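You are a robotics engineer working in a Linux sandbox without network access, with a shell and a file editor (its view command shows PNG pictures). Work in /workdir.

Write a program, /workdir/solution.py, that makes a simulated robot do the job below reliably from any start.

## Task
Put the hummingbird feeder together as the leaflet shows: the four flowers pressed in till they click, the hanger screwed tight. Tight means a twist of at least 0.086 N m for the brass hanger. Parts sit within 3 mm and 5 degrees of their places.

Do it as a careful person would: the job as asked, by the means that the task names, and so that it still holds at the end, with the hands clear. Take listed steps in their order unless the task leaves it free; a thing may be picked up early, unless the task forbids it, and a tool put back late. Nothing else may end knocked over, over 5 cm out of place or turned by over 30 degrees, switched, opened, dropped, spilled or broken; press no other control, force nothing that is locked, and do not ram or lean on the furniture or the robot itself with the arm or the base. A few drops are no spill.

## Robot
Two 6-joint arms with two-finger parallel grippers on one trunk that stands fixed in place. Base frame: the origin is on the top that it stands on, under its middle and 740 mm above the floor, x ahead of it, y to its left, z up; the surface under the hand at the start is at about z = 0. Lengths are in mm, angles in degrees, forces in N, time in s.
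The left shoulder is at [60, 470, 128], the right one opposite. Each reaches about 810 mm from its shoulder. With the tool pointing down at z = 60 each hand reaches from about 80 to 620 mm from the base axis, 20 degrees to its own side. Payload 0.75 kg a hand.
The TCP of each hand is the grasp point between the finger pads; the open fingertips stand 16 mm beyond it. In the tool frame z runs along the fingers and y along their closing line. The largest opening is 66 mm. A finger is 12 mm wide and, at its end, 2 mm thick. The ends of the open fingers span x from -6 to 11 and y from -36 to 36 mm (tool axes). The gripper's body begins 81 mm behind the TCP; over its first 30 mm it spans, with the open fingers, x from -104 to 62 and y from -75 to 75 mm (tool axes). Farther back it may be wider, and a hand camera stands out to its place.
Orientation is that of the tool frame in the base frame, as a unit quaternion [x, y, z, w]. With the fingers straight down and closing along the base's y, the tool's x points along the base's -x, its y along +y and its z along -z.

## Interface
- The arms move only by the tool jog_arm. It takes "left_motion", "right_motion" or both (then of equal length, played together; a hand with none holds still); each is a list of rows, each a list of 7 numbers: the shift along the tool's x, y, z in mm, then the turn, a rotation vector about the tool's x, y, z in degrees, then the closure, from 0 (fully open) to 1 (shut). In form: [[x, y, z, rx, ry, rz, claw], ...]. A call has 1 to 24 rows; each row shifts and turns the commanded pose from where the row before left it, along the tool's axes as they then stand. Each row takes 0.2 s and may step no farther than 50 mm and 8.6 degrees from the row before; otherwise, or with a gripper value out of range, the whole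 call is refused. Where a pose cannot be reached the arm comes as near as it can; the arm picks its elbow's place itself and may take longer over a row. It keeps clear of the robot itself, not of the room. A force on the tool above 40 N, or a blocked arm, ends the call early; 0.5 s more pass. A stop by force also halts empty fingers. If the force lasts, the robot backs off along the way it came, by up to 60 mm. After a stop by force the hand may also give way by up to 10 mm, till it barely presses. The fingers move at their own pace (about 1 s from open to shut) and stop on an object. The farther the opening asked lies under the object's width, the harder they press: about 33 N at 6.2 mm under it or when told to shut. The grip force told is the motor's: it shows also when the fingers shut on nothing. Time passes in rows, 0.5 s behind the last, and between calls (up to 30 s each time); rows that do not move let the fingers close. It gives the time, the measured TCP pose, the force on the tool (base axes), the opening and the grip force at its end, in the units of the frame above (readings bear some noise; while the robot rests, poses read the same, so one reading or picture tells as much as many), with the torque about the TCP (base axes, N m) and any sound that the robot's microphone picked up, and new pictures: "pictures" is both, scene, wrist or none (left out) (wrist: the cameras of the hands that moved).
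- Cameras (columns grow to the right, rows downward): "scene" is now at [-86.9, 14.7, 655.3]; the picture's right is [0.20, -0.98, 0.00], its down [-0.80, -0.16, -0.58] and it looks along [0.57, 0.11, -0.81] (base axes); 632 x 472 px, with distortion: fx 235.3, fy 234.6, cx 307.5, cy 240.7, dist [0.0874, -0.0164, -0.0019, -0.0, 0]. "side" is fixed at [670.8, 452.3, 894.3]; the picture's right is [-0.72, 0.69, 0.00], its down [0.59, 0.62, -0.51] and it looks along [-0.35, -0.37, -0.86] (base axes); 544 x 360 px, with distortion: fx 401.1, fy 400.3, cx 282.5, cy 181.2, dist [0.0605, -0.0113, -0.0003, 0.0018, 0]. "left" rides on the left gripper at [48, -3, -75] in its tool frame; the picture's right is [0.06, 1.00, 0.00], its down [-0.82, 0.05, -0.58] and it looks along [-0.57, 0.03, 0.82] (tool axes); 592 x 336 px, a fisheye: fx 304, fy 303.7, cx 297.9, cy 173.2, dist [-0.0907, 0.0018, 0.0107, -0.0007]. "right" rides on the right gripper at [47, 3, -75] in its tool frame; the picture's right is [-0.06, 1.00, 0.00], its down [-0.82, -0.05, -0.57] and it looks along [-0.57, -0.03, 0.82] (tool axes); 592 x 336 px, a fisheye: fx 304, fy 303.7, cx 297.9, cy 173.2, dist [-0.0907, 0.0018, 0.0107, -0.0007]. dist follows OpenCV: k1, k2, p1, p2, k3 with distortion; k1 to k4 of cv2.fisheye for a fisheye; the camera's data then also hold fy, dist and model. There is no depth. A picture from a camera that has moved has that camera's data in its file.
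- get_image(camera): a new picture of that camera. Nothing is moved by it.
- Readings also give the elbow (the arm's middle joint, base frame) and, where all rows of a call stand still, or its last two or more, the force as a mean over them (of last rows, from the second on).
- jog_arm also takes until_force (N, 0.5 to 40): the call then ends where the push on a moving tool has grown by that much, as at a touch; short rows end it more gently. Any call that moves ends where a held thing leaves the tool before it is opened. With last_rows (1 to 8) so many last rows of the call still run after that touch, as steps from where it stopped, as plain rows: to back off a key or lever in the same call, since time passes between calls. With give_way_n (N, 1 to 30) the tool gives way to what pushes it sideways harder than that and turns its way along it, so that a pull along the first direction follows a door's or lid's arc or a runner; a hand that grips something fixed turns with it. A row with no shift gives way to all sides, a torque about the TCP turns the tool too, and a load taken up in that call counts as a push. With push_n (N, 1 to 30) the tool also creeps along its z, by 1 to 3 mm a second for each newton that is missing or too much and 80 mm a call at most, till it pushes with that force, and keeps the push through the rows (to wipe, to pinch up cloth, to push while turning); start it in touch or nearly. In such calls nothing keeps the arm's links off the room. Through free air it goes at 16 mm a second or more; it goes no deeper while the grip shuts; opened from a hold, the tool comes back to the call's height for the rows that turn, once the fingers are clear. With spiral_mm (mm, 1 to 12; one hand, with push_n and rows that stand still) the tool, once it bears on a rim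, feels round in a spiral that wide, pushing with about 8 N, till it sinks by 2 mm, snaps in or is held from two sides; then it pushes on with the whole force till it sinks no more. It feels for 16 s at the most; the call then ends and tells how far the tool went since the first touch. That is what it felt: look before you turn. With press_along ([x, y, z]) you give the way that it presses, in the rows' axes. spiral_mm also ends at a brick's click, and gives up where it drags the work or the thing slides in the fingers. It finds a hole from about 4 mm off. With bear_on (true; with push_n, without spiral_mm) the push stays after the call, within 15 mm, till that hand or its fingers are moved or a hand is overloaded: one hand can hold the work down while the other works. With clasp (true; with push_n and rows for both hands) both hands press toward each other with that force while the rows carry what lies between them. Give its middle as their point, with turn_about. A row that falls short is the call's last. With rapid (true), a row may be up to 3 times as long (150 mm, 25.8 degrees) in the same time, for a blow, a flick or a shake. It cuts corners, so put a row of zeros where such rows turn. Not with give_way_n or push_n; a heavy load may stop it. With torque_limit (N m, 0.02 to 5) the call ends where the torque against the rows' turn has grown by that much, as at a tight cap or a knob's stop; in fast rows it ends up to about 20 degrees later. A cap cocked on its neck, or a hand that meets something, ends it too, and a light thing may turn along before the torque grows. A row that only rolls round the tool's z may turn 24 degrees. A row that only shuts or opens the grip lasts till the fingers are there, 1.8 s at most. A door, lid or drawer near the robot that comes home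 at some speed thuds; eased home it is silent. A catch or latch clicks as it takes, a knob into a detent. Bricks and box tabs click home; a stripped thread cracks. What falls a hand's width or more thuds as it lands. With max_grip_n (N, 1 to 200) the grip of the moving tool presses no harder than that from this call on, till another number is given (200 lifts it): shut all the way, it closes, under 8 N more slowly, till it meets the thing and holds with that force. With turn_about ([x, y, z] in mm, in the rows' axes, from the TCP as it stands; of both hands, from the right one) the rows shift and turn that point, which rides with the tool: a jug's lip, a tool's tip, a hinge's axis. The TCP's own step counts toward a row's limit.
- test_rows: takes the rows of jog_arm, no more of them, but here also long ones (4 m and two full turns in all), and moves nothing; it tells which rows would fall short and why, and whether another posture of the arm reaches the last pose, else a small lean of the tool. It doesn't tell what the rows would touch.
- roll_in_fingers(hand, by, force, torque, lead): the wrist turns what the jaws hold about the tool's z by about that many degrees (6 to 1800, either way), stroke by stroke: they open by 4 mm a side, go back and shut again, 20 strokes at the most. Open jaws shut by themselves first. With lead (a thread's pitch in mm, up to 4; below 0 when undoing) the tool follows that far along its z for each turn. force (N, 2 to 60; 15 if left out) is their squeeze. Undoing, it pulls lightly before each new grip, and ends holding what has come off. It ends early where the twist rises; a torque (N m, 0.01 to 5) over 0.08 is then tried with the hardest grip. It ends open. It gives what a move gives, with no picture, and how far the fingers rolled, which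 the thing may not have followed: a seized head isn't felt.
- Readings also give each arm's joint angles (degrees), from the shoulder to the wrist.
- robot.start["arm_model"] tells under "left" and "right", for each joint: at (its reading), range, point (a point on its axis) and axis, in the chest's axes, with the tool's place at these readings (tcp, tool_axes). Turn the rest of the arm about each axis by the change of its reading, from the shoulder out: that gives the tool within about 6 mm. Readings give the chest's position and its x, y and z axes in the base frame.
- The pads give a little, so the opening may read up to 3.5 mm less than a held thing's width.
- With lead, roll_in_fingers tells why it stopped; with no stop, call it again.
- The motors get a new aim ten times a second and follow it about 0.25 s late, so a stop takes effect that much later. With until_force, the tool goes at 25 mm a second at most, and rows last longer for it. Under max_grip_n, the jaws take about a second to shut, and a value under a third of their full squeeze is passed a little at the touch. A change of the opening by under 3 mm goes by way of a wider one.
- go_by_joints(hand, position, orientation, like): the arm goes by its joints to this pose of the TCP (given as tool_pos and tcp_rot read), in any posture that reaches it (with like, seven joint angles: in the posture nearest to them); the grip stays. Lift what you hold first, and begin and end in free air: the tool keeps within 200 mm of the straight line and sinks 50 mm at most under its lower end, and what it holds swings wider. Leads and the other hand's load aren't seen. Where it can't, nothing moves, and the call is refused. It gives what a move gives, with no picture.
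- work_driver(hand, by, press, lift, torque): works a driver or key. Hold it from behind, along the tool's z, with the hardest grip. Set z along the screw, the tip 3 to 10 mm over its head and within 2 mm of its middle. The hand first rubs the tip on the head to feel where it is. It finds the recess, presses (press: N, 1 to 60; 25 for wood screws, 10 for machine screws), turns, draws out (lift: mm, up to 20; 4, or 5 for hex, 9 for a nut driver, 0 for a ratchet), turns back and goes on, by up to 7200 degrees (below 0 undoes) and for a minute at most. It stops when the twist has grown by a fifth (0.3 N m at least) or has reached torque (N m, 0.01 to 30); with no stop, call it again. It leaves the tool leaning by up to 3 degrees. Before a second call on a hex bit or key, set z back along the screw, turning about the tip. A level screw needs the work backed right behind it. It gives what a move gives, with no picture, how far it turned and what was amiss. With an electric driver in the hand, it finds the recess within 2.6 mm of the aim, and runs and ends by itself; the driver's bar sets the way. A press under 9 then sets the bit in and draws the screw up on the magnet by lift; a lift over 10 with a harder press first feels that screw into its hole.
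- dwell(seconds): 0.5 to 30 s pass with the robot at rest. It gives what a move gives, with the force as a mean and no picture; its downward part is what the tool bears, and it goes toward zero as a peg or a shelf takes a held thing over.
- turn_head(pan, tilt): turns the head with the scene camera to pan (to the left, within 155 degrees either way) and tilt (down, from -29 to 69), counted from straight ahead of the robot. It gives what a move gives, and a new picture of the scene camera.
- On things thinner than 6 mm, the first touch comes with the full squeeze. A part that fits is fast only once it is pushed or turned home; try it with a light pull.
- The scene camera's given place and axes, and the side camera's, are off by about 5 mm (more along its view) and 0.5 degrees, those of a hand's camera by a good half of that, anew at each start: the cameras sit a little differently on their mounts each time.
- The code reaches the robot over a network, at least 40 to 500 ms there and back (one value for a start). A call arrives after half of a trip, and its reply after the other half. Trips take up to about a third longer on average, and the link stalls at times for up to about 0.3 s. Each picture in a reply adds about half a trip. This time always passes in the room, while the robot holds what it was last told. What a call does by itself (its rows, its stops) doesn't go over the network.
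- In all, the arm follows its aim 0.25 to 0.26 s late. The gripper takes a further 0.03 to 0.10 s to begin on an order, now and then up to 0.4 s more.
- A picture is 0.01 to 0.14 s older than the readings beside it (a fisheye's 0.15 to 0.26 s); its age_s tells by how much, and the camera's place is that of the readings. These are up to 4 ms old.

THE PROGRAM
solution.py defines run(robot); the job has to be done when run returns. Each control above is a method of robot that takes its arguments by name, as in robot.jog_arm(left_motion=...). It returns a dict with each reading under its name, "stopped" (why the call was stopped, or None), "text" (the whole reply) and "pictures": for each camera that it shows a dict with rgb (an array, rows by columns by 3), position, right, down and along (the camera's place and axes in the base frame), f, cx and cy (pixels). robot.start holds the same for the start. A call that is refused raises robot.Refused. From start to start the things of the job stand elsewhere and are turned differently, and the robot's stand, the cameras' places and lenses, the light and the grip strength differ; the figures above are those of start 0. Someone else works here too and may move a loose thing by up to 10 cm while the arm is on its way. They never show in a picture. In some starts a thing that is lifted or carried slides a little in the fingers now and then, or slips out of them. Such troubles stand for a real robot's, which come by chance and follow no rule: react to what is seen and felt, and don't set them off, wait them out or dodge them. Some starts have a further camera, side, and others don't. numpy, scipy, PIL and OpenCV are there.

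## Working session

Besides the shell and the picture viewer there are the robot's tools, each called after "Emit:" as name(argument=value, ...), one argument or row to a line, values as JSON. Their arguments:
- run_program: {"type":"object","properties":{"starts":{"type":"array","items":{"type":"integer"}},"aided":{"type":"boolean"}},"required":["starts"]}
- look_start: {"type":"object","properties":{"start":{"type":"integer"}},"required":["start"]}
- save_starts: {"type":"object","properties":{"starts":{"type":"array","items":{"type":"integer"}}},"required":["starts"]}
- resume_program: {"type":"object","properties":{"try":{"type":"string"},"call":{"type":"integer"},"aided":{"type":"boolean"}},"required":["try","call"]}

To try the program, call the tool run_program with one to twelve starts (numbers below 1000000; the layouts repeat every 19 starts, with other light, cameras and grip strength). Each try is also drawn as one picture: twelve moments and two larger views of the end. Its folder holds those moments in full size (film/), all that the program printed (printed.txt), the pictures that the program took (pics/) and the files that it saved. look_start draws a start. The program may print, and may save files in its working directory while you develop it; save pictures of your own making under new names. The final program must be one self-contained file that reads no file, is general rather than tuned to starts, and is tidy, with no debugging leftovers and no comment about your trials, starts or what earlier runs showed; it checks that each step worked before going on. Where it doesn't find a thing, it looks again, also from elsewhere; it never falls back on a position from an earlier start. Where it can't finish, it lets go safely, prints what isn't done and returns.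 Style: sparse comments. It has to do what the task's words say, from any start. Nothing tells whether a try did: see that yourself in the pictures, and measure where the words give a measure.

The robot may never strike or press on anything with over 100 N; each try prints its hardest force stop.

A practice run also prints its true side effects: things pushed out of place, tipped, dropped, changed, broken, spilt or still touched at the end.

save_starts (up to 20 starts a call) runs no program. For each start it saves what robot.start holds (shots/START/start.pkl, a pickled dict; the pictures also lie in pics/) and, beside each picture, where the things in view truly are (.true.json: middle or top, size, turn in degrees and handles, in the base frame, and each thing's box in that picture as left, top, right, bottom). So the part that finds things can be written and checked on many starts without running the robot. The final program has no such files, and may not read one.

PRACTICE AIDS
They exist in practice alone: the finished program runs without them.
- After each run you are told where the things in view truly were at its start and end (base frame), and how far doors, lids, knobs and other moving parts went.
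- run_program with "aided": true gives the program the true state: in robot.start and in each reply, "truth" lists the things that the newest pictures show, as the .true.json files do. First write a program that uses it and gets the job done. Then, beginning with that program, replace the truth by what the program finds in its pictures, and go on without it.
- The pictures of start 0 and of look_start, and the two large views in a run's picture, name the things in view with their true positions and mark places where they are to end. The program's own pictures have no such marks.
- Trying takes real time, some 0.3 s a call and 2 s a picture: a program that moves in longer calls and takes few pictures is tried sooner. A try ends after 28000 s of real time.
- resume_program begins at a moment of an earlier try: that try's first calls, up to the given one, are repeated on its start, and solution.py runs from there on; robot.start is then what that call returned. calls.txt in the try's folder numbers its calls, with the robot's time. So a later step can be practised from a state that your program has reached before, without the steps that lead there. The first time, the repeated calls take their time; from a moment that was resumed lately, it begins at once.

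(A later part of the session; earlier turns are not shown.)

```bash
cd /workdir && cat src/g_job.py
```

```text
# ---------------------------------------------------------------- the job

HOVER, DIP = 5.0, 6.5
TIGHT = 0.16


def reconcile(thing, base, sights, tilt):
    """The poses of a part and of the feeder's base from (view's number, view, part, fit), less each view's error."""
    centre = thing.pose.p
    spread = [4] * 3 + [np.radians(tilt)] * 3 + [30, 30, 0.2, 0.002, 0.002, 1] + ([1.5] * 3 + [0.007] * 3) * 2
    H, g = np.diag(1 / np.square(spread)), np.zeros(24)
    for k, view, part, found in sights:
        middle = Pose(part.shape.middle)
        guess = part.pose * middle
        J = np.zeros((6, 24))
        for first in (0 if part is thing else 6, 12 + 6 * k):
            J[:, first:first + 6] = np.eye(6)
            J[:3, first + 3:first + 6] = np.cross(np.eye(3), guess.p - centre).T
        weighted = J.T @ np.linalg.inv(found.spread(view))
        H += weighted @ J
        g += weighted @ guess.error_to(found.pose * middle)
    steps = np.linalg.solve(H, g).reshape(4, 6)
    return [Pose(centre + step[:3], exp(step[3:])) * part.pose.shifted(-centre)
            for part, step in zip((thing, base), steps)]


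def squeezed(grip, in_hand):
    """How a part lies in the hand once the pads have centred it."""
    R = swing(in_hand.axis, in_hand.axis * [1, 0, 1]) @ in_hand.R
    if grip is RING:
        R = swing(R[:, 1], EY * np.sign(R[1, 1])) @ R
    return Pose(in_hand(grip.height * UP) * [1, 0, 1] - grip.height * R[:, 2], R)


class Job:
    def __init__(self, robot):
        self.robot = robot
        self.arms = []
        self.arms += [Arm(robot, side, self.arms) for side in ('left', 'right')]
        self.room = Room(self.arms)
        self.finder, self.planner = Finder(robot, self.room), Planner(self.room)
        self.calibrated = False
        self.setbacks = self.misses = 0
        self.twists = []

    def remaining(self):
        return [kind for kind in STEPS for _ in range(kind.count - len(self.room.fitted(kind)))]

    def spare_clicks(self):
        """Flowers that have clicked and not popped out again, less those counted as fitted."""
        return sum(arm.clicks for arm in self.arms) - len(self.room.fitted(FLOWER))

    def run(self):
        rounds = 0
        while self.remaining() and self.setbacks < 12 and rounds < 70:
            rounds += 1
            self.planner.daring = min(3 * self.setbacks, 15)
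            self.finder.viewpoint = VIEWPOINTS[max(self.setbacks - 1, 0) % len(VIEWPOINTS)]
            if self.attempt(self.advance, self.remaining()[0]):
                self.doubt_flowers()
            else:
                self.setbacks += 1
                self.finder.fallen = True
                for arm in self.arms:
                    self.attempt(self.recover, arm)
        for arm in self.arms:
            if arm.held and not self.attempt(self.put_aside, arm):
                self.attempt(self.lower_and_let_go, arm)
            self.attempt(self.room.park, arm)
        undone = [kind.name for kind in self.remaining()] + ["a flower's click"] * -self.spare_clicks()
        print('Not done: ' + ', '.join(undone) if undone else 'The feeder is put together.')

    def doubt_flowers(self):
        """While a click is lacking, the flowers count as loose in turn, the latest first, and are pushed again."""
        flower = min(reversed(self.room.fitted(FLOWER)), key=lambda flower: flower.pushes, default=None)
        if flower and flower.pushes < 2 and self.spare_clicks() < 0:
            print('A click is lacking.')
            flower.pushes += 1
            self.room.feeder.remove(flower)
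            self.room.loose.append(flower)

    def attempt(self, action, *arguments):
        try:
            action(*arguments)
            return True
        except (Setback, self.robot.Refused, ValueError, cv2.error) as setback:
            print('Setback:', setback)
            return False

    def advance(self, kind):
        """Looks round, then moves one thing: a part toward its seat, or the basin to where both arms reach it."""
        room, planner = self.room, self.planner
        if not self.calibrated:
            self.finder.calibrate()
            self.calibrated = True
        self.finder.survey(kind)
        arm = next((arm for arm in self.arms if arm.held), None)
        thing = arm.held if arm else self.choose(kind)
        seats = [Pose(planner.basin_spot(thing)[0])] if thing.kind is BASIN else room.seats(thing.kind)
        if not arm:
            costs, hands = planner.ways(thing, thing.pose)
            if room.started(thing):
                return self.make_fast(thing, costs, hands)
            k, hold = planner.plan(thing, seats, costs)[:2]
            arm = self.arms[k]
            self.reach_for(arm, thing, thing.kind.holds[hold][0], hands[k, hold])
            self.close_on(arm, thing)
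            arm.held, self.misses = thing, 0
            self.lift(arm)
        self.check_hold(arm, arm.look())
        target, hand, final = planner.plan(thing, seats, self.present_hold(arm), regrasp=self.misses > 1)[2:]
        if final and thing.kind is not BASIN:
            self.mount(arm, target, hand)
        else:
            self.set_down(arm, target, hand)

    def choose(self, kind):
        room, basin = self.room, self.room.feeder[0]
        between_arms = np.mean([arm.home.p for arm in self.arms], axis=0) - 80 * EX
        parts = sorted((thing for thing in room.loose if thing.kind is kind),
                       key=lambda thing: norm(thing.pose.p - between_arms))
        for part in parts:
            if room.started(part) or room.on_feeder(part) and self.planner.can_take(part):
                return part
        _, lack, present_lack = self.planner.basin_spot(basin)
        pressing = lack < 10 or kind is CUP or self.setbacks > 1
        if kind is not HANGER and present_lack > lack + (12 if pressing else 40) and self.planner.can_take(basin):
            return basin
        within_reach = list(filter(self.planner.can_take, parts))
        if not within_reach:
            for part in parts:
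                self.finder.forget(part)
            raise Setback(f'no {kind.name} is ' + ('within reach' if parts else 'to be seen'))
        return within_reach[self.setbacks // 3 % len(within_reach)]

    # Taking and leaving

    def reach_for(self, arm, thing, grip, hand):
        self.room.park(self.room.partner(arm))
        arm.opening = self.planner.opening(grip)
        self.room.travel(arm, hand.backed(60))
        arm.grip = grip
        for back in (22, 0):
            hand = self.retarget(arm, thing, hand)
            arm.line(hand.backed(back))
        if grip is not FINGERTIPS:
            arm.settle(self.retarget(arm, thing, hand, may_hide=True), 1.3)

    def retarget(self, arm, thing, hand, may_hide=False):
        """Looks at the thing again, and gives the hand's pose for where it is now. Up close the fingers may hide it."""
        if thing.kind is HANGER and self.room.started(thing):
            self.follow_feeder(arm, thing)
            return hand_on(RING, thing.pose, hand.R)
        view, z = self.room.isolate(arm.look(), thing), thing.pose.p[2]
        heights = self.room.supports(thing.pose.p, 15) if thing.kind is HANGER and not stance(thing.pose) else []
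        propped = z > 19 or min(abs(thing.pose.tilt - tilt) for tilt in thing.kind.tilts) > 6
        fits = [locate(view, thing, 25, (height - z) * UP, slack=(15, 15, 6), tilt=5 if propped else 1.5, yaw=8)
                for height in [height for height in heights if abs(height - z) < 20] or [z]]
        found = max(fits, key=lambda found: found.share)
        if not (found.good(0.5) or found.good(0.4, 100)) or norm((found.pose.p - thing.pose.p) * LEVEL) > 22:
            if may_hide:
                return hand
            self.finder.forget(thing)
            raise Setback(f'the {thing.kind.name} is not where it was')
        pose, line = turned_right(view, thing.kind, found).pose, None
        self.room.place(thing, upright(pose.p, pose.yaw) if thing.kind is BASIN else pose)
        if stance(pose) % 180:
            line = heading(pose.axis) + 90
        elif arm.grip.yaw is not None:
            line = heading(pose.R[:, 1]) + arm.grip.yaw
        spin = 0 if line is None else wrap(line - heading(hand.R[:, 1]), 180)
        return hand_on(arm.grip, pose, turn(UP, spin) @ hand.R)

    def close_on(self, arm, thing):
        arm.open(0)
        arm.in_hand = squeezed(arm.grip, arm.pose.inv() * thing.pose)
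        if abs(arm.width - arm.grip.width + 0.5) > 3.5:
            self.finder.forget(thing)
            raise Setback(f'the {thing.kind.name} is not properly gripped')

    def lift(self, arm):
        part = arm.pose * arm.in_hand
        on_rod = norm((part.p - self.room.feeder[0].pose.p) * LEVEL) < 10 and arm.held.kind is not BASIN
        arm.line(arm.pose.shifted(max(20, on_rod * (arm.held.kind.mouth + 10 - part.p[2])) * UP))

    def check_hold(self, arm, view):
        """Sees how the thing lies in the fingers; it may have slid or swung."""
        thing = arm.held
        if not arm.holding:
            raise Setback(f'the {thing.kind.name} has left the fingers')
        view, shape = self.room.isolate(view, thing), thing.kind.shape
        found = fit(view, shape, arm.pose * arm.in_hand, tilt=10, spin=FIXED if arm.grip is RING else 10)
        if not found.good(0.75) and arm.grip is not RING:
            pinch = Pose(arm.grip.pinch)
            guesses = [arm.pose * pinch * Pose(slide * UP, turn(EY, pivot)) * pinch.inv() * arm.in_hand
                       for slide, pivot in zip(*combinations([0, 7], [0, -15, 15, -35, 35, -60, 60]))]
            found = max(found, search(view, shape, guesses, 8, keep=6, tilt=10, spin=10), key=Fit.merit)
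        if found.good(0.5, 15):
            arm.in_hand = arm.pose.inv() * found.pose
        self.room.place(thing, arm.pose * arm.in_hand)
        return found

    def present_hold(self, arm):
        """Costs by arm and hold that leave only the one nearest to how the thing is held."""
        axis, holds = arm.in_hand.axis, arm.held.kind.holds
        lean = np.degrees(np.arctan2(-axis[0], -axis[2]))
        off = [abs(wrap(lean - other)) + 1000 * (grip is not arm.grip) for grip, other in holds]
        costs = np.full((2, len(holds)), np.inf)
        costs[self.arms.index(arm), np.argmin(off)] = 0
        return costs

    def carrying_to(self, arm, target, hand):
        """The pose near that hand which has the held thing at the target's point and along its axis."""
        part = hand * arm.in_hand
        part = Pose(target.p, swing(part.axis, target.axis) @ part.R)
        if arm.held.kind is COVER:
            # The leaflet has the ports in line with the basin's spokes.
            part = Pose(part.p, turn(UP, wrap(self.room.feeder[0].pose.yaw - part.yaw, 30)) @ part.R)
        return part * arm.in_hand.inv()

    def set_down(self, arm, target, hand):
        thing = arm.held
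        self.room.travel(arm, self.carrying_to(arm, target.shifted(20 * UP), hand))
        self.check_hold(arm, arm.look())
        arm.line(self.carrying_to(arm, target.shifted(6 * UP), arm.pose), 7)
        arm.line(self.carrying_to(arm, target.shifted(-2 * UP), arm.pose), 3, learn=False)
        rest = arm.pose * arm.in_hand
        self.room.place(thing, Pose(rest.p * LEVEL + target.p * UP, swing(rest.axis, target.axis) @ rest.R))
        self.let_go(arm)
        self.finder.forget(thing)

    def let_go(self, arm):
        if arm.opening == 0:
            arm.press(2)
        arm.held = None
        arm.open(max(arm.grip.opening, min(arm.width + 10, OPENING) * (arm.opening == 0)))
        arm.grip = None
        arm.line(arm.chain.within_reach(arm.pose.backed(45)), 8)

    def recover(self, arm):
        """Brings the hand into free air after a setback, still holding what it carries."""
        thing = arm.held
        if thing:
            self.room.place(thing, arm.pose * arm.in_hand)
            if not self.room.started(thing):
                if arm.holding:
                    return self.lift(arm)
                self.room.place(thing, upright(thing.pose.p * LEVEL, thing.pose.yaw))
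                self.finder.forget(thing)
        if arm.grip:
            self.let_go(arm)

    def put_aside(self, arm):
        kind = arm.held.kind
        spots = [kind.resting(spot, tilt, yaw) for spot in self.planner.free_spots(arm.held)
                 for tilt in kind.tilts[:2] for yaw in range(0, 360 if tilt else 1, 45)]
        spots = spots or [kind.resting(arm.pose.p * LEVEL, 0, 0)]
        self.set_down(arm, *self.planner.plan(arm.held, spots, self.present_hold(arm))[2:4])

    def lower_and_let_go(self, arm):
        drop = self.room.gaps(arm.pose, arm.balls(), arm.held).min()
        arm.line(arm.pose.shifted(-excess(drop) * UP), learn=False)
        self.let_go(arm)

    # Putting together

    def watch(self, point, *arms):
        """Brings these hands' cameras to look on from the side."""
        for arm in arms:
            self.room.face(arm, point, 250, 30, self.finder.viewpoint[1])

    def measure(self, arm, thing):
        """Both hands' cameras tell where the thing is against the feeder."""
        room, base = self.room, self.room.base
        views = [arm.look(), room.partner(arm).look()]
        own = arm.held and self.check_hold(arm, views[0])
        tilt = FIXED if thing.kind is HANGER else 10
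        sights = []
        for k, whole in enumerate(views):
            view, shift = room.isolate(whole, base), np.zeros(3)
            found = locate(view, base, 25, slack=6, tilt=1.5, spin=10)
            if found.good(0.5, 80):
                sights.append((k, view, base, found))
                shift = found.pose.p - base.pose.p
            for flower in (part for part in room.feeder if part.kind is FLOWER):
                view = room.isolate(whole, flower)
                found = fit(view, flower.shape, flower.pose.shifted(shift), slack=4, tilt=1.5, spin=5)
                if found.good(0.75, 30):
                    sights.append((k, view, flower, found))
            view = room.isolate(whole, thing)
            found = own if own and not k else locate(view, thing, 8, shift, slack=6, tilt=tilt, spin=10)
            if found.good(0.4, 15):
                sights.append((k, view, thing, found))
        for subject in (base, thing):
            if not any(sight[2] is subject for sight in sights):
                if subject is not arm.held:
                    self.finder.forget(subject)
                raise Setback(f'the {subject.kind.name} is not to be seen')
        thing.pose, pose = reconcile(thing, base, sights, 5 * tilt)
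        room.place(base, upright(pose.p * LEVEL + base.kind.seat * UP, pose.yaw))
        arm.in_hand = arm.pose.inv() * thing.pose

    def mount(self, arm, seat, hand):
        thing, base = arm.held, self.room.base
        kind, on_base = thing.kind, base.pose.inv() * seat
        depth = kind.mouth - kind.seat
        self.room.travel(arm, self.carrying_to(arm, seat.shifted((depth + 18) * UP), hand))
        self.watch(seat.p * LEVEL + (0.6 * kind.mouth + 10) * UP, self.room.partner(arm))
        self.misses += 1
        self.enter(arm, on_base.shifted(depth * UP))
        if kind is HANGER:
            return self.screw(arm, thing)
        seat = base.pose * on_base
        arm.line(self.carrying_to(arm, seat.shifted(-UP), arm.pose), 5, learn=False)
        thing.pose = Pose(seat.p, (arm.pose * arm.in_hand).R)
        self.press_home(arm, thing)
        self.accept(arm, thing)

    def press_home(self, arm, thing):
        for force in range(9, 19 if arm.held else 25, 3) if thing.kind is FLOWER else [7]:
            if thing.kind is not FLOWER or self.spare_clicks() < 1:
                arm.press(force)
        self.let_go(arm)

    def enter(self, arm, mouth):
        """Lines the held part up over the mouth and dips it; after a miss it lifts and tries a little aside."""
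        thing, base = arm.held, self.room.base
        for attempt in range(9):
            aside = turn(UP, 137.5 * attempt) @ EX * (0.4 + 0.15 * attempt) * (attempt > 1)
            self.line_up(arm, mouth.shifted(aside))
            before = arm.q
            part = arm.pose(arm.in_hand.p)
            arm.dip(part, part[2] - (base.pose * mouth).p[2] + DIP)
            self.measure(arm, thing)
            off = thing.pose.p - (base.pose * mouth).p
            if off[2] < -1.7 and norm(off[:2]) < 6:
                return
            arm.follow(np.array([np.r_[arm.q[0], before[1] - 0.1, arm.q[2:]]]) + arm.bias, learn=False)
        raise Setback(f'the {thing.kind.name} does not go in')

    def line_up(self, arm, mouth):
        """Brings the held part a little above the mouth, onto the arc along which it will dip."""
        thing = arm.held
        for _ in range(6):
            self.measure(arm, thing)
            target, sinking = self.room.base.pose * mouth, arm.dip_per_degree(thing.pose.p)
            rise, height = sinking / sinking[2], thing.pose.p[2] - target.p[2]
            goal = self.carrying_to(arm, target.shifted(HOVER * rise), arm.pose)
            shift = target.p + height * rise - thing.pose.p
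            if norm(shift) > 6 or abs(height - HOVER) > 4 or np.degrees(norm(arm.pose.error_to(goal)[3:])) > 2.2:
                if self.room.gaps(goal, hand_balls(arm.width), thing).min() < 0:
                    raise Setback(f'no room to line up the {thing.kind.name}')
                arm.line(goal, 6)
            elif norm(shift) > 0.7:
                arm.nudge(thing.pose.p, shift)
            if norm(shift) < 1.5 and abs(height - HOVER) < 4:
                return

    def accept(self, arm, thing):
        """Counts the part as fitted once it is seen in its place. For a flower the click tells more than the eye."""
        room = self.room
        self.measure(arm, thing)
        off = min((thing.pose.p - seat.p for seat in room.seats(thing.kind)), key=norm)
        within = (2.5, 2.5, 5) if thing.kind is not FLOWER else (4, 7, 10) if self.spare_clicks() < 1 else 20
        if np.greater([norm(off[:2]), abs(off[2]), thing.pose.tilt], within).any():
            raise Setback(f'the {thing.kind.name} does not sit right')
        thing.pose = upright(thing.pose.p - off, thing.pose.yaw)
        if thing.kind is COVER:
            thing.shape = COVER_ON_BASIN
        room.loose.remove(thing)
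        room.feeder.append(thing)
        self.setbacks = 0
        print(f'The {thing.kind.name} is in, seen {norm(off):.1f} mm from its place.')

    def make_fast(self, thing, costs, hands):
        """Goes on with a part that is in the feeder: screws the hanger, or pushes a flower with the fingertips."""
        hold = thing.kind.holds.index((thing.kind.grips[0], 0))
        k = np.argmin(costs[:, hold])
        if np.isinf(costs[k, hold]):
            raise Setback(f'the {thing.kind.name} is out of reach')
        arm, grip = self.arms[k], RING if thing.kind is HANGER else FINGERTIPS
        self.reach_for(arm, thing, grip, hand_on(grip, thing.pose, hands.R[k, hold]))
        if thing.kind is HANGER:
            self.close_on(arm, thing)
            return self.screw(arm, thing)
        self.press_home(arm, thing)
        self.watch(thing.pose.p, self.room.partner(arm))
        self.accept(arm, thing)

    def screw(self, arm, hanger):
        """Half turns with regrips, pressing down so that the feeder does not turn along."""
        self.room.park(self.room.partner(arm))
        arm.held = None
        for _ in range(14):
            if self.stroke(arm, hanger):
                break
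            arm.press(2)
            arm.open(50)
            arm.send([arm.aim - [0, 0, 0, 0, 0, 180]])
            self.follow_feeder(arm, hanger)
            arm.settle(hand_on(RING, hanger.pose, hand_turn(heading(arm.pose.R[:, 1]) - 90)), 1.3)
            self.close_on(arm, hanger)
        else:
            raise Setback('the hanger does not get tight')
        self.let_go(arm)
        self.follow_feeder(arm, hanger)
        self.watch(hanger.pose.p, arm, self.room.partner(arm))
        self.accept(arm, hanger)

    def follow_feeder(self, arm, hanger):
        """The feeder may slide while the hanger is turned; the hanger stays on its axis."""
        base = self.room.base
        found = locate(self.room.isolate(arm.look(), base), base, 25, slack=(8, 8, 2), tilt=1, spin=FIXED)
        if found.good(0.5, 80):
            self.room.place(base, upright([*found.pose.p[:2], base.pose.p[2]], base.pose.yaw))
            hanger.pose = upright([*found.pose.p[:2], hanger.pose.p[2]], hanger.pose.yaw)

    def stroke(self, arm, hanger):
        """Turns the hanger about its own axis to the wrist's end; True once the twist shows that it is tight."""
        start, roll, done = arm.pose, arm.q[5], 0
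        centre = Pose((start * arm.in_hand).p)
        while roll + done < 149:
            free = min(np.median(self.twists + [0.08] * 3), 0.14)
            seating = np.mean(self.twists[-2:] or 0) > free + 0.06
            step = min(6 if seating else 30, 150 - roll - done)
            angles = np.linspace(done, done + step, int(step / 7.6) + 2)[bool(done):]
            path = arm.chain.joints(centre * Pose(R=turn(UP, -angles)) * centre.inv() * start, roll + angles)
            arm.send([arm.pushing_aim(q, 16 if seating else 12) for q in path - arm.bias], wait=1)
            done, pose = done + step, arm.pose * arm.in_hand
            hanger.pose = upright([*pose.p[:2], np.clip(pose.p[2], HANGER.seat, HANGER.seat + 4)], pose.yaw)
            if not arm.holding:
                raise Setback('the hanger has left the fingers')
            self.twists.append(arm.twist)
            if len(self.twists) > 3 and np.mean(self.twists[-3:]) > free + TIGHT:
                return True
        return False


def run(robot):
    Job(robot).run()
```

```bash
cd /workdir && cat src/a_geom.py src/b_vision.py
```

```text
"""Assembles the hummingbird feeder: cover, four flowers, ant guard cup, brass hanger."""
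import copy
from dataclasses import dataclass

import cv2
import numpy as np
from scipy import ndimage
from scipy.spatial import cKDTree
from scipy.spatial.transform import Rotation

EX, EY, UP = np.eye(3)
LEVEL = EX + EY
SKEW = np.cross(np.eye(3), np.eye(3)[:, None]).reshape(3, 9)


class Setback(Exception):
    """A step did not go as planned; the job looks round again and replans."""


# ---------------------------------------------------------------- geometry

def norm(v):
    return np.sqrt(np.square(v).sum(axis=-1))


def unit(v):
    return np.asarray(v, float) / (norm(v)[..., None] + 1e-30)


def apply(R, v):
    return (R @ np.asarray(v, float)[..., None])[..., 0]


def transpose(R):
    return np.swapaxes(R, -1, -2)


def turn(axis, degrees):
    K = (unit(axis) @ SKEW).reshape(np.shape(axis)[:-1] + (3, 3))
    a = np.radians(degrees)[..., None, None]
    return np.eye(3) + np.sin(a) * K + (1 - np.cos(a)) * (K @ K)


def exp(rotvec):
    return turn(rotvec, np.degrees(norm(rotvec)))


def log(R):
    return Rotation.from_matrix(np.array(R)).as_rotvec()


def arccos(cosine):
    return np.degrees(np.arccos(np.clip(cosine, -1, 1)))


def angle(a, b):
    return arccos((unit(a) * unit(b)).sum(axis=-1))


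def swing(a, b):
    """The smallest rotation that takes direction a to direction b."""
    return turn(np.cross(a, unit(b) + [1e-9, 2e-9, 0]), angle(a, b))


def heading(v):
    return np.degrees(np.arctan2(v[..., 1], v[..., 0]))


def wrap(degrees, period=360):
    return (degrees + period / 2) % period - period / 2


def excess(value, limit=0):
    return np.maximum(value - limit, 0)


def combinations(*values):
    return [grid.ravel() for grid in np.meshgrid(*values, indexing='ij')]


class Pose:
    """A rigid pose, or a batch of them."""

    def __init__(self, p=(0, 0, 0), R=np.eye(3)):
        self.p, self.R = np.asarray(p, float), np.asarray(R, float)
        if self.p.shape[:-1] != self.R.shape[:-2]:
            batch = np.broadcast_shapes(self.p.shape[:-1], self.R.shape[:-2])
            self.p, self.R = np.broadcast_to(self.p, batch + (3,)), np.broadcast_to(self.R, batch + (3, 3))

    def __len__(self):
        return len(self.p)

    def __getitem__(self, index):
        return Pose(self.p[index], self.R[index])

    def __mul__(self, other):
        return Pose(apply(self.R, other.p) + self.p, self.R @ other.R)

    def __call__(self, points):
        points = np.asarray(points, float)
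        return points @ transpose(self.R) + (self.p[..., None, :] if points.ndim > 1 else self.p)

    def inv(self):
        return Pose(-apply(transpose(self.R), self.p), transpose(self.R))

    def shifted(self, by):
        return Pose(self.p + by, self.R)

    def backed(self, by):
        return self.shifted(-by * self.axis)

    def error_to(self, other):
        return np.concatenate([other.p - self.p, log(other.R @ transpose(self.R))], axis=-1)

    def moved(self, step):
        return Pose(self.p + step[..., :3], exp(step[..., 3:]) @ self.R)

    @property
    def axis(self):
        return self.R[..., 2]

    @property
    def yaw(self):
        return heading(self.R[..., 0])

    @property
    def tilt(self):
        return angle(self.axis, UP)


def upright(p, yaw):
    return Pose(p, turn(UP, yaw))


def circle(r, z=0.0, n=48):
    a = np.arange(n) * 2 * np.pi / n
    return np.c_[r * np.cos(a), r * np.sin(a), np.full(n, z)]


def lathe(*profile, n=48):
    return np.vstack([circle(r, z, n) for r, z in profile])


def rod(a, b, n):
    return np.linspace(np.array(a, float), np.array(b, float), n)


def lattice(xs, ys, zs):
    return np.stack(combinations(xs, ys, zs), axis=-1).astype(float)


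# ---------------------------------------------------------------- pictures

# Linear colour measures; the least of them falls off where a part of that colour ends.
CHANNELS = {'red': [(1, -1, 0)], 'green': [(-0.5, 1, -0.5)], 'yellow': [(-0.3, 1, -0.85), (0.45, 0, -0.45)],
            'wood': [(1, 0, -1)], 'dark': [(-0.2, -0.3, -0.5)]}
FIXED = 0.02


def disc(size):
    return cv2.getStructuringElement(cv2.MORPH_ELLIPSE, (size, size))


def large_patches(mask, area):
    _, labels, stats, _ = cv2.connectedComponentsWithStats(np.uint8(mask))
    large = stats[:, cv2.CC_STAT_AREA] > area
    large[0] = False
    return np.uint8(large[labels])


class View:
    """A picture with its camera's pose, and a mask of the pixels that tell nothing."""

    def __init__(self, picture):
        self.rgb = picture['rgb'].astype(np.float32)
        self.f = np.array([picture['f'], picture.get('fy', picture['f'])])
        self.centre = np.array([picture['cx'], picture['cy']])
        self.dist = np.r_[picture.get('dist', []), np.zeros(5)][:5]
        self.fisheye = picture.get('model') == 'fisheye'
        axes = np.array([picture['right'], picture['down'], picture['along']]).T
        self.pose = Pose(picture['position'], exp(log(axes)))
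        self.light = float(np.percentile(self.rgb.max(axis=2), 80))
        top, low = self.rgb.max(axis=2), self.rgb.min(axis=2)
        dark = np.uint8((top < 0.42 * self.light) & (top - low < 0.06 * self.light + 0.12 * top))
        self.robot = large_patches(cv2.morphologyEx(dark, cv2.MORPH_OPEN, disc(3)), 1500) * np.uint8(255)
        self.hidden = np.zeros_like(self.robot)
        self.cache = {}

    def project(self, points):
        return self.pixels(self.pose.inv()(points))

    def pixels(self, rays):
        x, y, z = np.moveaxis(rays, -1, 0)
        k = self.dist
        if self.fisheye:
            r = np.hypot(x, y) + 1e-12
            t = np.minimum(np.arctan2(r, z), 1.6)
            s = t * np.polyval([k[3], k[2], k[1], k[0], 1], t * t) / r
            return np.stack([x * s, y * s], -1) * self.f + self.centre
        z = np.maximum(z, 1e-3)
        x, y = x / z, y / z
        r2 = np.minimum(x * x + y * y, 3)
        s = np.polyval([k[4], k[1], k[0], 1], r2)
        return np.stack([x * s + 2 * k[2] * x * y + k[3] * (r2 + 2 * x * x),
                         y * s + 2 * k[3] * x * y + k[2] * (r2 + 2 * y * y)], -1) * self.f + self.centre

    def channel(self, colour):
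        if colour not in self.cache:
            self.cache[colour] = np.min([self.rgb @ np.float32(mix) for mix in CHANNELS[colour]], axis=0) / self.light
        return self.cache[colour]

    def mask(self, colour):
        """255 where the picture has that colour; brass counts as yellow."""
        if (colour, 'mask') not in self.cache:
            r, g, b = np.moveaxis(np.log(cv2.GaussianBlur(self.rgb, (0, 0), 0.6) + 0.05 * self.light), -1, 0)
            if colour == 'red':
                thin = cv2.morphologyEx(r - g, cv2.MORPH_TOPHAT, disc(7))
                found = (r - g > 0.25 + 2 * np.maximum(g - b, (b - g) / 2)) | (thin > 0.13) & (r > g) & (g - b < 0.04)
            elif colour == 'green':
                found = (g - r > 0.15) & (g - b > 0.1)
            elif colour == 'yellow':
                found = (g - b > 0.2) & (g - b > 1.6 * (r - g) + 0.15) & (r - g > -0.12)
            else:
                found = (r - b > 0.2) & (r - g > 0.05) & (g - b > 0.05)
            self.cache[colour, 'mask'] = np.uint8(found) * np.uint8(255)
        return self.cache[colour, 'mask']

    def distances(self, colour):
        """Each pixel's distance from the nearest border of that colour."""
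        if (colour, 'distance') not in self.cache:
            border = cv2.morphologyEx(self.mask(colour), cv2.MORPH_GRADIENT, np.ones((2, 2)))
            self.cache[colour, 'distance'] = cv2.distanceTransform(~border, cv2.DIST_L2, 3)
        return self.cache[colour, 'distance']

    @staticmethod
    def sample(image, uv, outside=0):
        uv = np.float32(uv).reshape(len(uv), -1, 2)
        values = cv2.remap(image, uv, None, cv2.INTER_LINEAR, borderMode=cv2.BORDER_CONSTANT, borderValue=outside)
        return values[:, 0] if uv.shape[1] == 1 else values

    def shows(self, uv):
        return self.sample(self.hidden, uv, outside=255) == 0

    def silhouette(self, shape, pose, margin=0):
        mask = np.zeros_like(self.hidden)
        for hull in shape.solids:
            corners = cv2.convexHull(np.int32(np.clip(self.project(pose(hull)), -3000, 3000) * 8))
            cv2.fillConvexPoly(mask, corners, 255, shift=3)
        for line, radius in shape.tubes:
            line = pose(line)
            width = 2 * radius * self.f[0] / norm(line - self.pose.p).mean()
            corners = np.int32(np.clip(self.project(line), -3000, 3000) * 8)
            cv2.polylines(mask, [corners], False, 255, int(np.clip(width, 1, 99)), shift=3)
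        return cv2.dilate(mask, disc(2 * margin + 1))

    def overlap(self, shape, pose):
        """How well the model's silhouette and the patch of its colour cover each other, from 0 to 1."""
        model = self.silhouette(shape, pose) & ~self.hidden & ~self.robot
        patch = self.mask(shape.colour) & self.silhouette(shape, pose, 8) & ~self.hidden
        return np.count_nonzero(model & patch) / (np.count_nonzero(model | patch) + 1)

    def without(self, things, margin=2):
        """The same view with these (shape, pose) pairs masked out."""
        view = copy.copy(self)
        for shape, pose in things:
            view.hidden = view.hidden | self.silhouette(shape, pose, margin)
        return view

    def without_robot(self):
        view = copy.copy(self)
        view.hidden = self.hidden | cv2.dilate(self.robot, disc(5))
        return view


class Shape:
    """A part's model: convex pieces and tubes give its outline, rims are round edges within it.

    A drum (radius, height) hides the tubes behind it; an inset is a piece of another colour.
    Of a polished part only the top keeps its colour when seen from above."""

    def __init__(self, colour, hulls=(), tubes=(), rims=(), drum=None, inset=None, top=None):
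        self.colour, self.hulls, self.tubes, self.rims = colour, list(hulls), list(tubes), list(rims)
        self.drum, self.inset, self.top = drum, inset, top
        self.solids = self.hulls + (inset.hulls if inset else [])
        if drum:
            self.solids.append(lathe((drum[0], 0), drum))
        self.points = np.vstack(self.solids + [line for line, _ in self.tubes])
        self.middle = (self.points.min(axis=0) + self.points.max(axis=0)) / 2
        self.radius = norm(self.points[:, :2]).max()

    def behind_drum(self, points, eye):
        radius, height = self.drum or (0, 0)
        sight = eye - points
        top = np.clip((height - points[:, 2]) / np.maximum(sight[:, 2], 1e-6), 0, 1)
        nearest = np.clip(-(points * sight)[:, :2].sum(axis=1) / norm(sight[:, :2]) ** 2, 0, top)
        return norm((points + nearest[:, None] * sight)[:, :2]) < radius

    def shows_top_only(self, eye):
        return self.top and angle(eye - self.top[0][0] * UP, UP) < 28

    def edges(self, eye, step):
        """Edge points seen from the eye, about step radians apart, and their outward normals."""
        look = swing(UP, self.middle - eye)
        found, fences = [], []
        for hull in self.top if self.shows_top_only(eye) else self.hulls:
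            local = (hull - eye) @ look
            corners = hull[cv2.convexHull(np.float32(1e3 * local[:, :2] / local[:, 2:]), returnPoints=False)[:, 0]]
            after = np.roll(corners, -1, axis=0)
            normals = np.cross(unit(after - eye), unit(corners - eye))
            ends = np.cumsum(norm(normals))
            at = np.arange(step / 2, ends[-1], step)
            k = np.searchsorted(ends, at)
            back = ((ends[k] - at) / norm(normals)[k])[:, None]
            fences.append(unit(normals))
            found.append((after[k] + back * (corners[k] - after[k]), fences[-1][k]))
        for line, radius in self.tubes:
            sights = unit(line - eye)
            side = unit(np.cross(np.gradient(line, axis=0), sights))
            walked = np.cumsum(norm(np.gradient(sights, axis=0))) // step
            spaced = (np.diff(walked, prepend=-1) > 0) & ~self.behind_drum(line, eye)
            found += [((line + radius * s)[spaced], s[spaced]) for s in (side, -side)]
        points, normals = (np.vstack(x) for x in zip(*found))
        beside = unit(unit(points - eye) + np.reshape([0.15, 1], (2, 1, 1)) * step * normals)
        free = np.ones(len(points), bool)
        for fence in fences:
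            free &= (beside @ fence.T).max(axis=2).min(axis=0) > 0
        for line, radius in self.tubes:
            free &= (beside @ unit(line - eye).T < np.cos(radius / norm(line - eye))).all(axis=(0, 2))
        found = [(points[free], normals[free])]
        for x, y, z, radius, outward in self.rims:
            if eye[2] - z > 0.3 * norm(eye - [x, y, z]):
                radial = circle(1, n=max(10, int(2 * np.pi * radius / norm(eye - [x, y, z]) / step)))
                ring = [x, y, z] + radius * radial
                found.append((ring, outward * unit(np.cross(np.cross(UP, radial), eye - ring))))
        return tuple(np.vstack(x) for x in zip(*found))


def match_edges(view, shape, pose, reach):
    """Visible model edge points, their normals, and how many pixels off the picture has them (nan if nowhere)."""
    camera = pose.inv() * view.pose
    f = view.f[0]
    points, normals = shape.edges(camera.p, 3 / f)
    offsets = np.arange(-reach - 2.5, reach + 2.6, 0.5)
    if not len(points):
        return points, normals, np.zeros(0)
    uv = view.pixels((unit(points - camera.p)[:, None] + normals[:, None] * offsets[:, None] / f) @ camera.R)
    blind = ~view.shows(uv)
    seen = ~blind[:, len(offsets) // 2 - 3:len(offsets) // 2 + 4].any(axis=1)
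    profile = view.sample(view.channel(shape.colour), uv)
    drop = np.zeros_like(profile)
    drop[:, 2:-2] = profile[:, :-4] - profile[:, 4:]
    usable = ~ndimage.maximum_filter1d(blind, 7, axis=1) & (abs(offsets) <= reach)
    if shape.colour != 'dark':
        seen &= view.sample(view.robot, uv[:, len(offsets) // 2 - 3]) < 128
        coloured = view.sample(view.mask(shape.colour), uv) > 60
        usable &= np.roll(ndimage.maximum_filter1d(coloured, 7, axis=1), 2, axis=1)
    usable &= drop >= ndimage.maximum_filter1d(drop, 3, axis=1)
    best = np.argmax(drop * usable / (1 + (offsets / reach) ** 2), axis=1)
    rows = np.arange(len(best))
    near = np.clip(best[:, None] + np.arange(-3, 4), 0, len(offsets) - 1)
    weight = np.maximum(drop[rows[:, None], near] - 0.5 * drop[rows, best][:, None], 0) + 1e-9
    off = (weight * offsets[near]).sum(axis=1) / weight.sum(axis=1)
    off[~usable[rows, best] | (drop[rows, best] < 0.03)] = np.nan
    return points[seen], normals[seen], off[seen]


class Fit:
    """A fitted pose, with the number and the share of the model's edge points that the pictures bear out."""

    def __init__(self, shape, pose, share=0.0, count=0, info=None):
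        self.shape, self.pose, self.share, self.count, self.info = shape, pose, share, count, info

    def good(self, share=0.55, count=20):
        return self.share >= share and self.count >= count

    def merit(self):
        return self.share * self.count

    def spread(self, view):
        """Its covariance about the part's middle; edges seen a little off tell most on distance and tilt."""
        sight = self.pose(self.shape.middle) - view.pose.p
        pixel = norm(sight) / view.f[0]
        doubt = (0.2 + 8 * (1 - self.share) ** 2 + bool(self.shape.top)) * pixel / self.shape.radius
        floor = np.diag(np.square([0.2 * pixel] * 3 + [2 * doubt] * 3))
        floor[:3, :3] += np.outer(sight, sight) * doubt ** 2
        return np.linalg.inv(self.info + np.diag([1e-4] * 3 + [1] * 3)) + floor


def fit(view, shape, guess, reach=10, slack=15, tilt=6, spin=30, yaw=0):
    """Moves the model from the guess onto the view's edges.

    Reach is in pixels and slack in mm; tilt, spin (about its axis) and yaw (about the vertical) are in degrees."""
    slack = np.ones(3) * slack
    if guess.tilt < 45 and shape.shows_top_only(guess.inv()(view.pose.p)):
        slack[2] = tilt = FIXED
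    freedoms = np.radians(np.vstack([tilt * np.eye(3), spin * guess.axis, yaw * UP]))
    prior = np.zeros((6, 6))
    prior[:3, :3] = np.diag(1 / np.square(slack))
    prior[3:, 3:] = np.linalg.inv(freedoms.T @ freedoms)
    centre, back = Pose(shape.middle), Pose(-shape.middle)
    pose = start = guess * centre
    for span in [r for r in (24, 24, 16, 10, 10, 6, 4) if r <= reach] + [3, 2, 2]:
        rows = []
        for piece in filter(None, (shape, shape.inset)):
            points, normals, off = match_edges(view, piece, pose * back, span)
            arms, normals = (points - shape.middle) @ pose.R.T, normals @ pose.R.T
            scale = view.f[0] / norm(arms + pose.p - view.pose.p)
            rows.append(np.c_[np.c_[normals, np.cross(arms, normals)] * scale[:, None], off])
        rows = np.vstack(rows)
        matched = rows[np.isfinite(rows[:, 6])]
        if len(matched) < 8:
            return Fit(shape, guess)
        J, off = matched[:, :6], matched[:, 6]
        move, noise = np.zeros(6), max(0.5, span / 4)
        for scale in (2, 1, 0.7, 0.5):
            weight = 1 / (1 + ((off - J @ move) / (scale * span / 2.5)) ** 2) ** 2 / noise ** 2
            info = J.T @ (J * weight[:, None])
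            move = np.linalg.solve(info + prior, J.T @ (weight * off) + prior @ pose.error_to(start))
        pose = pose.moved(move)
    count = int((abs(off - J @ move) < 1).sum())
    return Fit(shape, pose * back, count / len(rows), count, info)


def search(view, shape, guesses, radius, keep=3, **options):
    """The best fit from the likeliest of these guesses, each tried at level shifts up to that radius."""
    ranked = []
    for guess in guesses:
        eye = guess.inv()(view.pose.p)
        scale = norm(eye - shape.middle) / view.f[0]
        points = guess(shape.edges(eye, 3 / view.f[0])[0])
        points = points[::len(points) // 70 + 1]
        pitch = max(2.5 * scale, radius / 14)
        ticks = np.arange(-int(radius / pitch), int(radius / pitch) + 1) * pitch
        shifts = lattice(ticks, ticks, 0)
        shifts = shifts[norm(shifts) <= radius]
        uv = view.project(points + shifts[:, None])
        cost = np.minimum(view.sample(view.distances(shape.colour), uv) / (2 * pitch / scale), 1)
        cost = np.where(view.shows(uv), cost, 0.6).mean(axis=1) + 0.05 * norm(shifts) / (radius + 1)
        ranked.append((cost.min(), guess.shifted(shifts[np.argmin(cost)]), pitch / scale))
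    ranked.sort(key=lambda entry: entry[0])
    fits = [fit(view, shape, guess, reach=max(6, 2.5 * pitch), **options) for _, guess, pitch in ranked[:keep]]
    return max(fits, key=Fit.merit)
```

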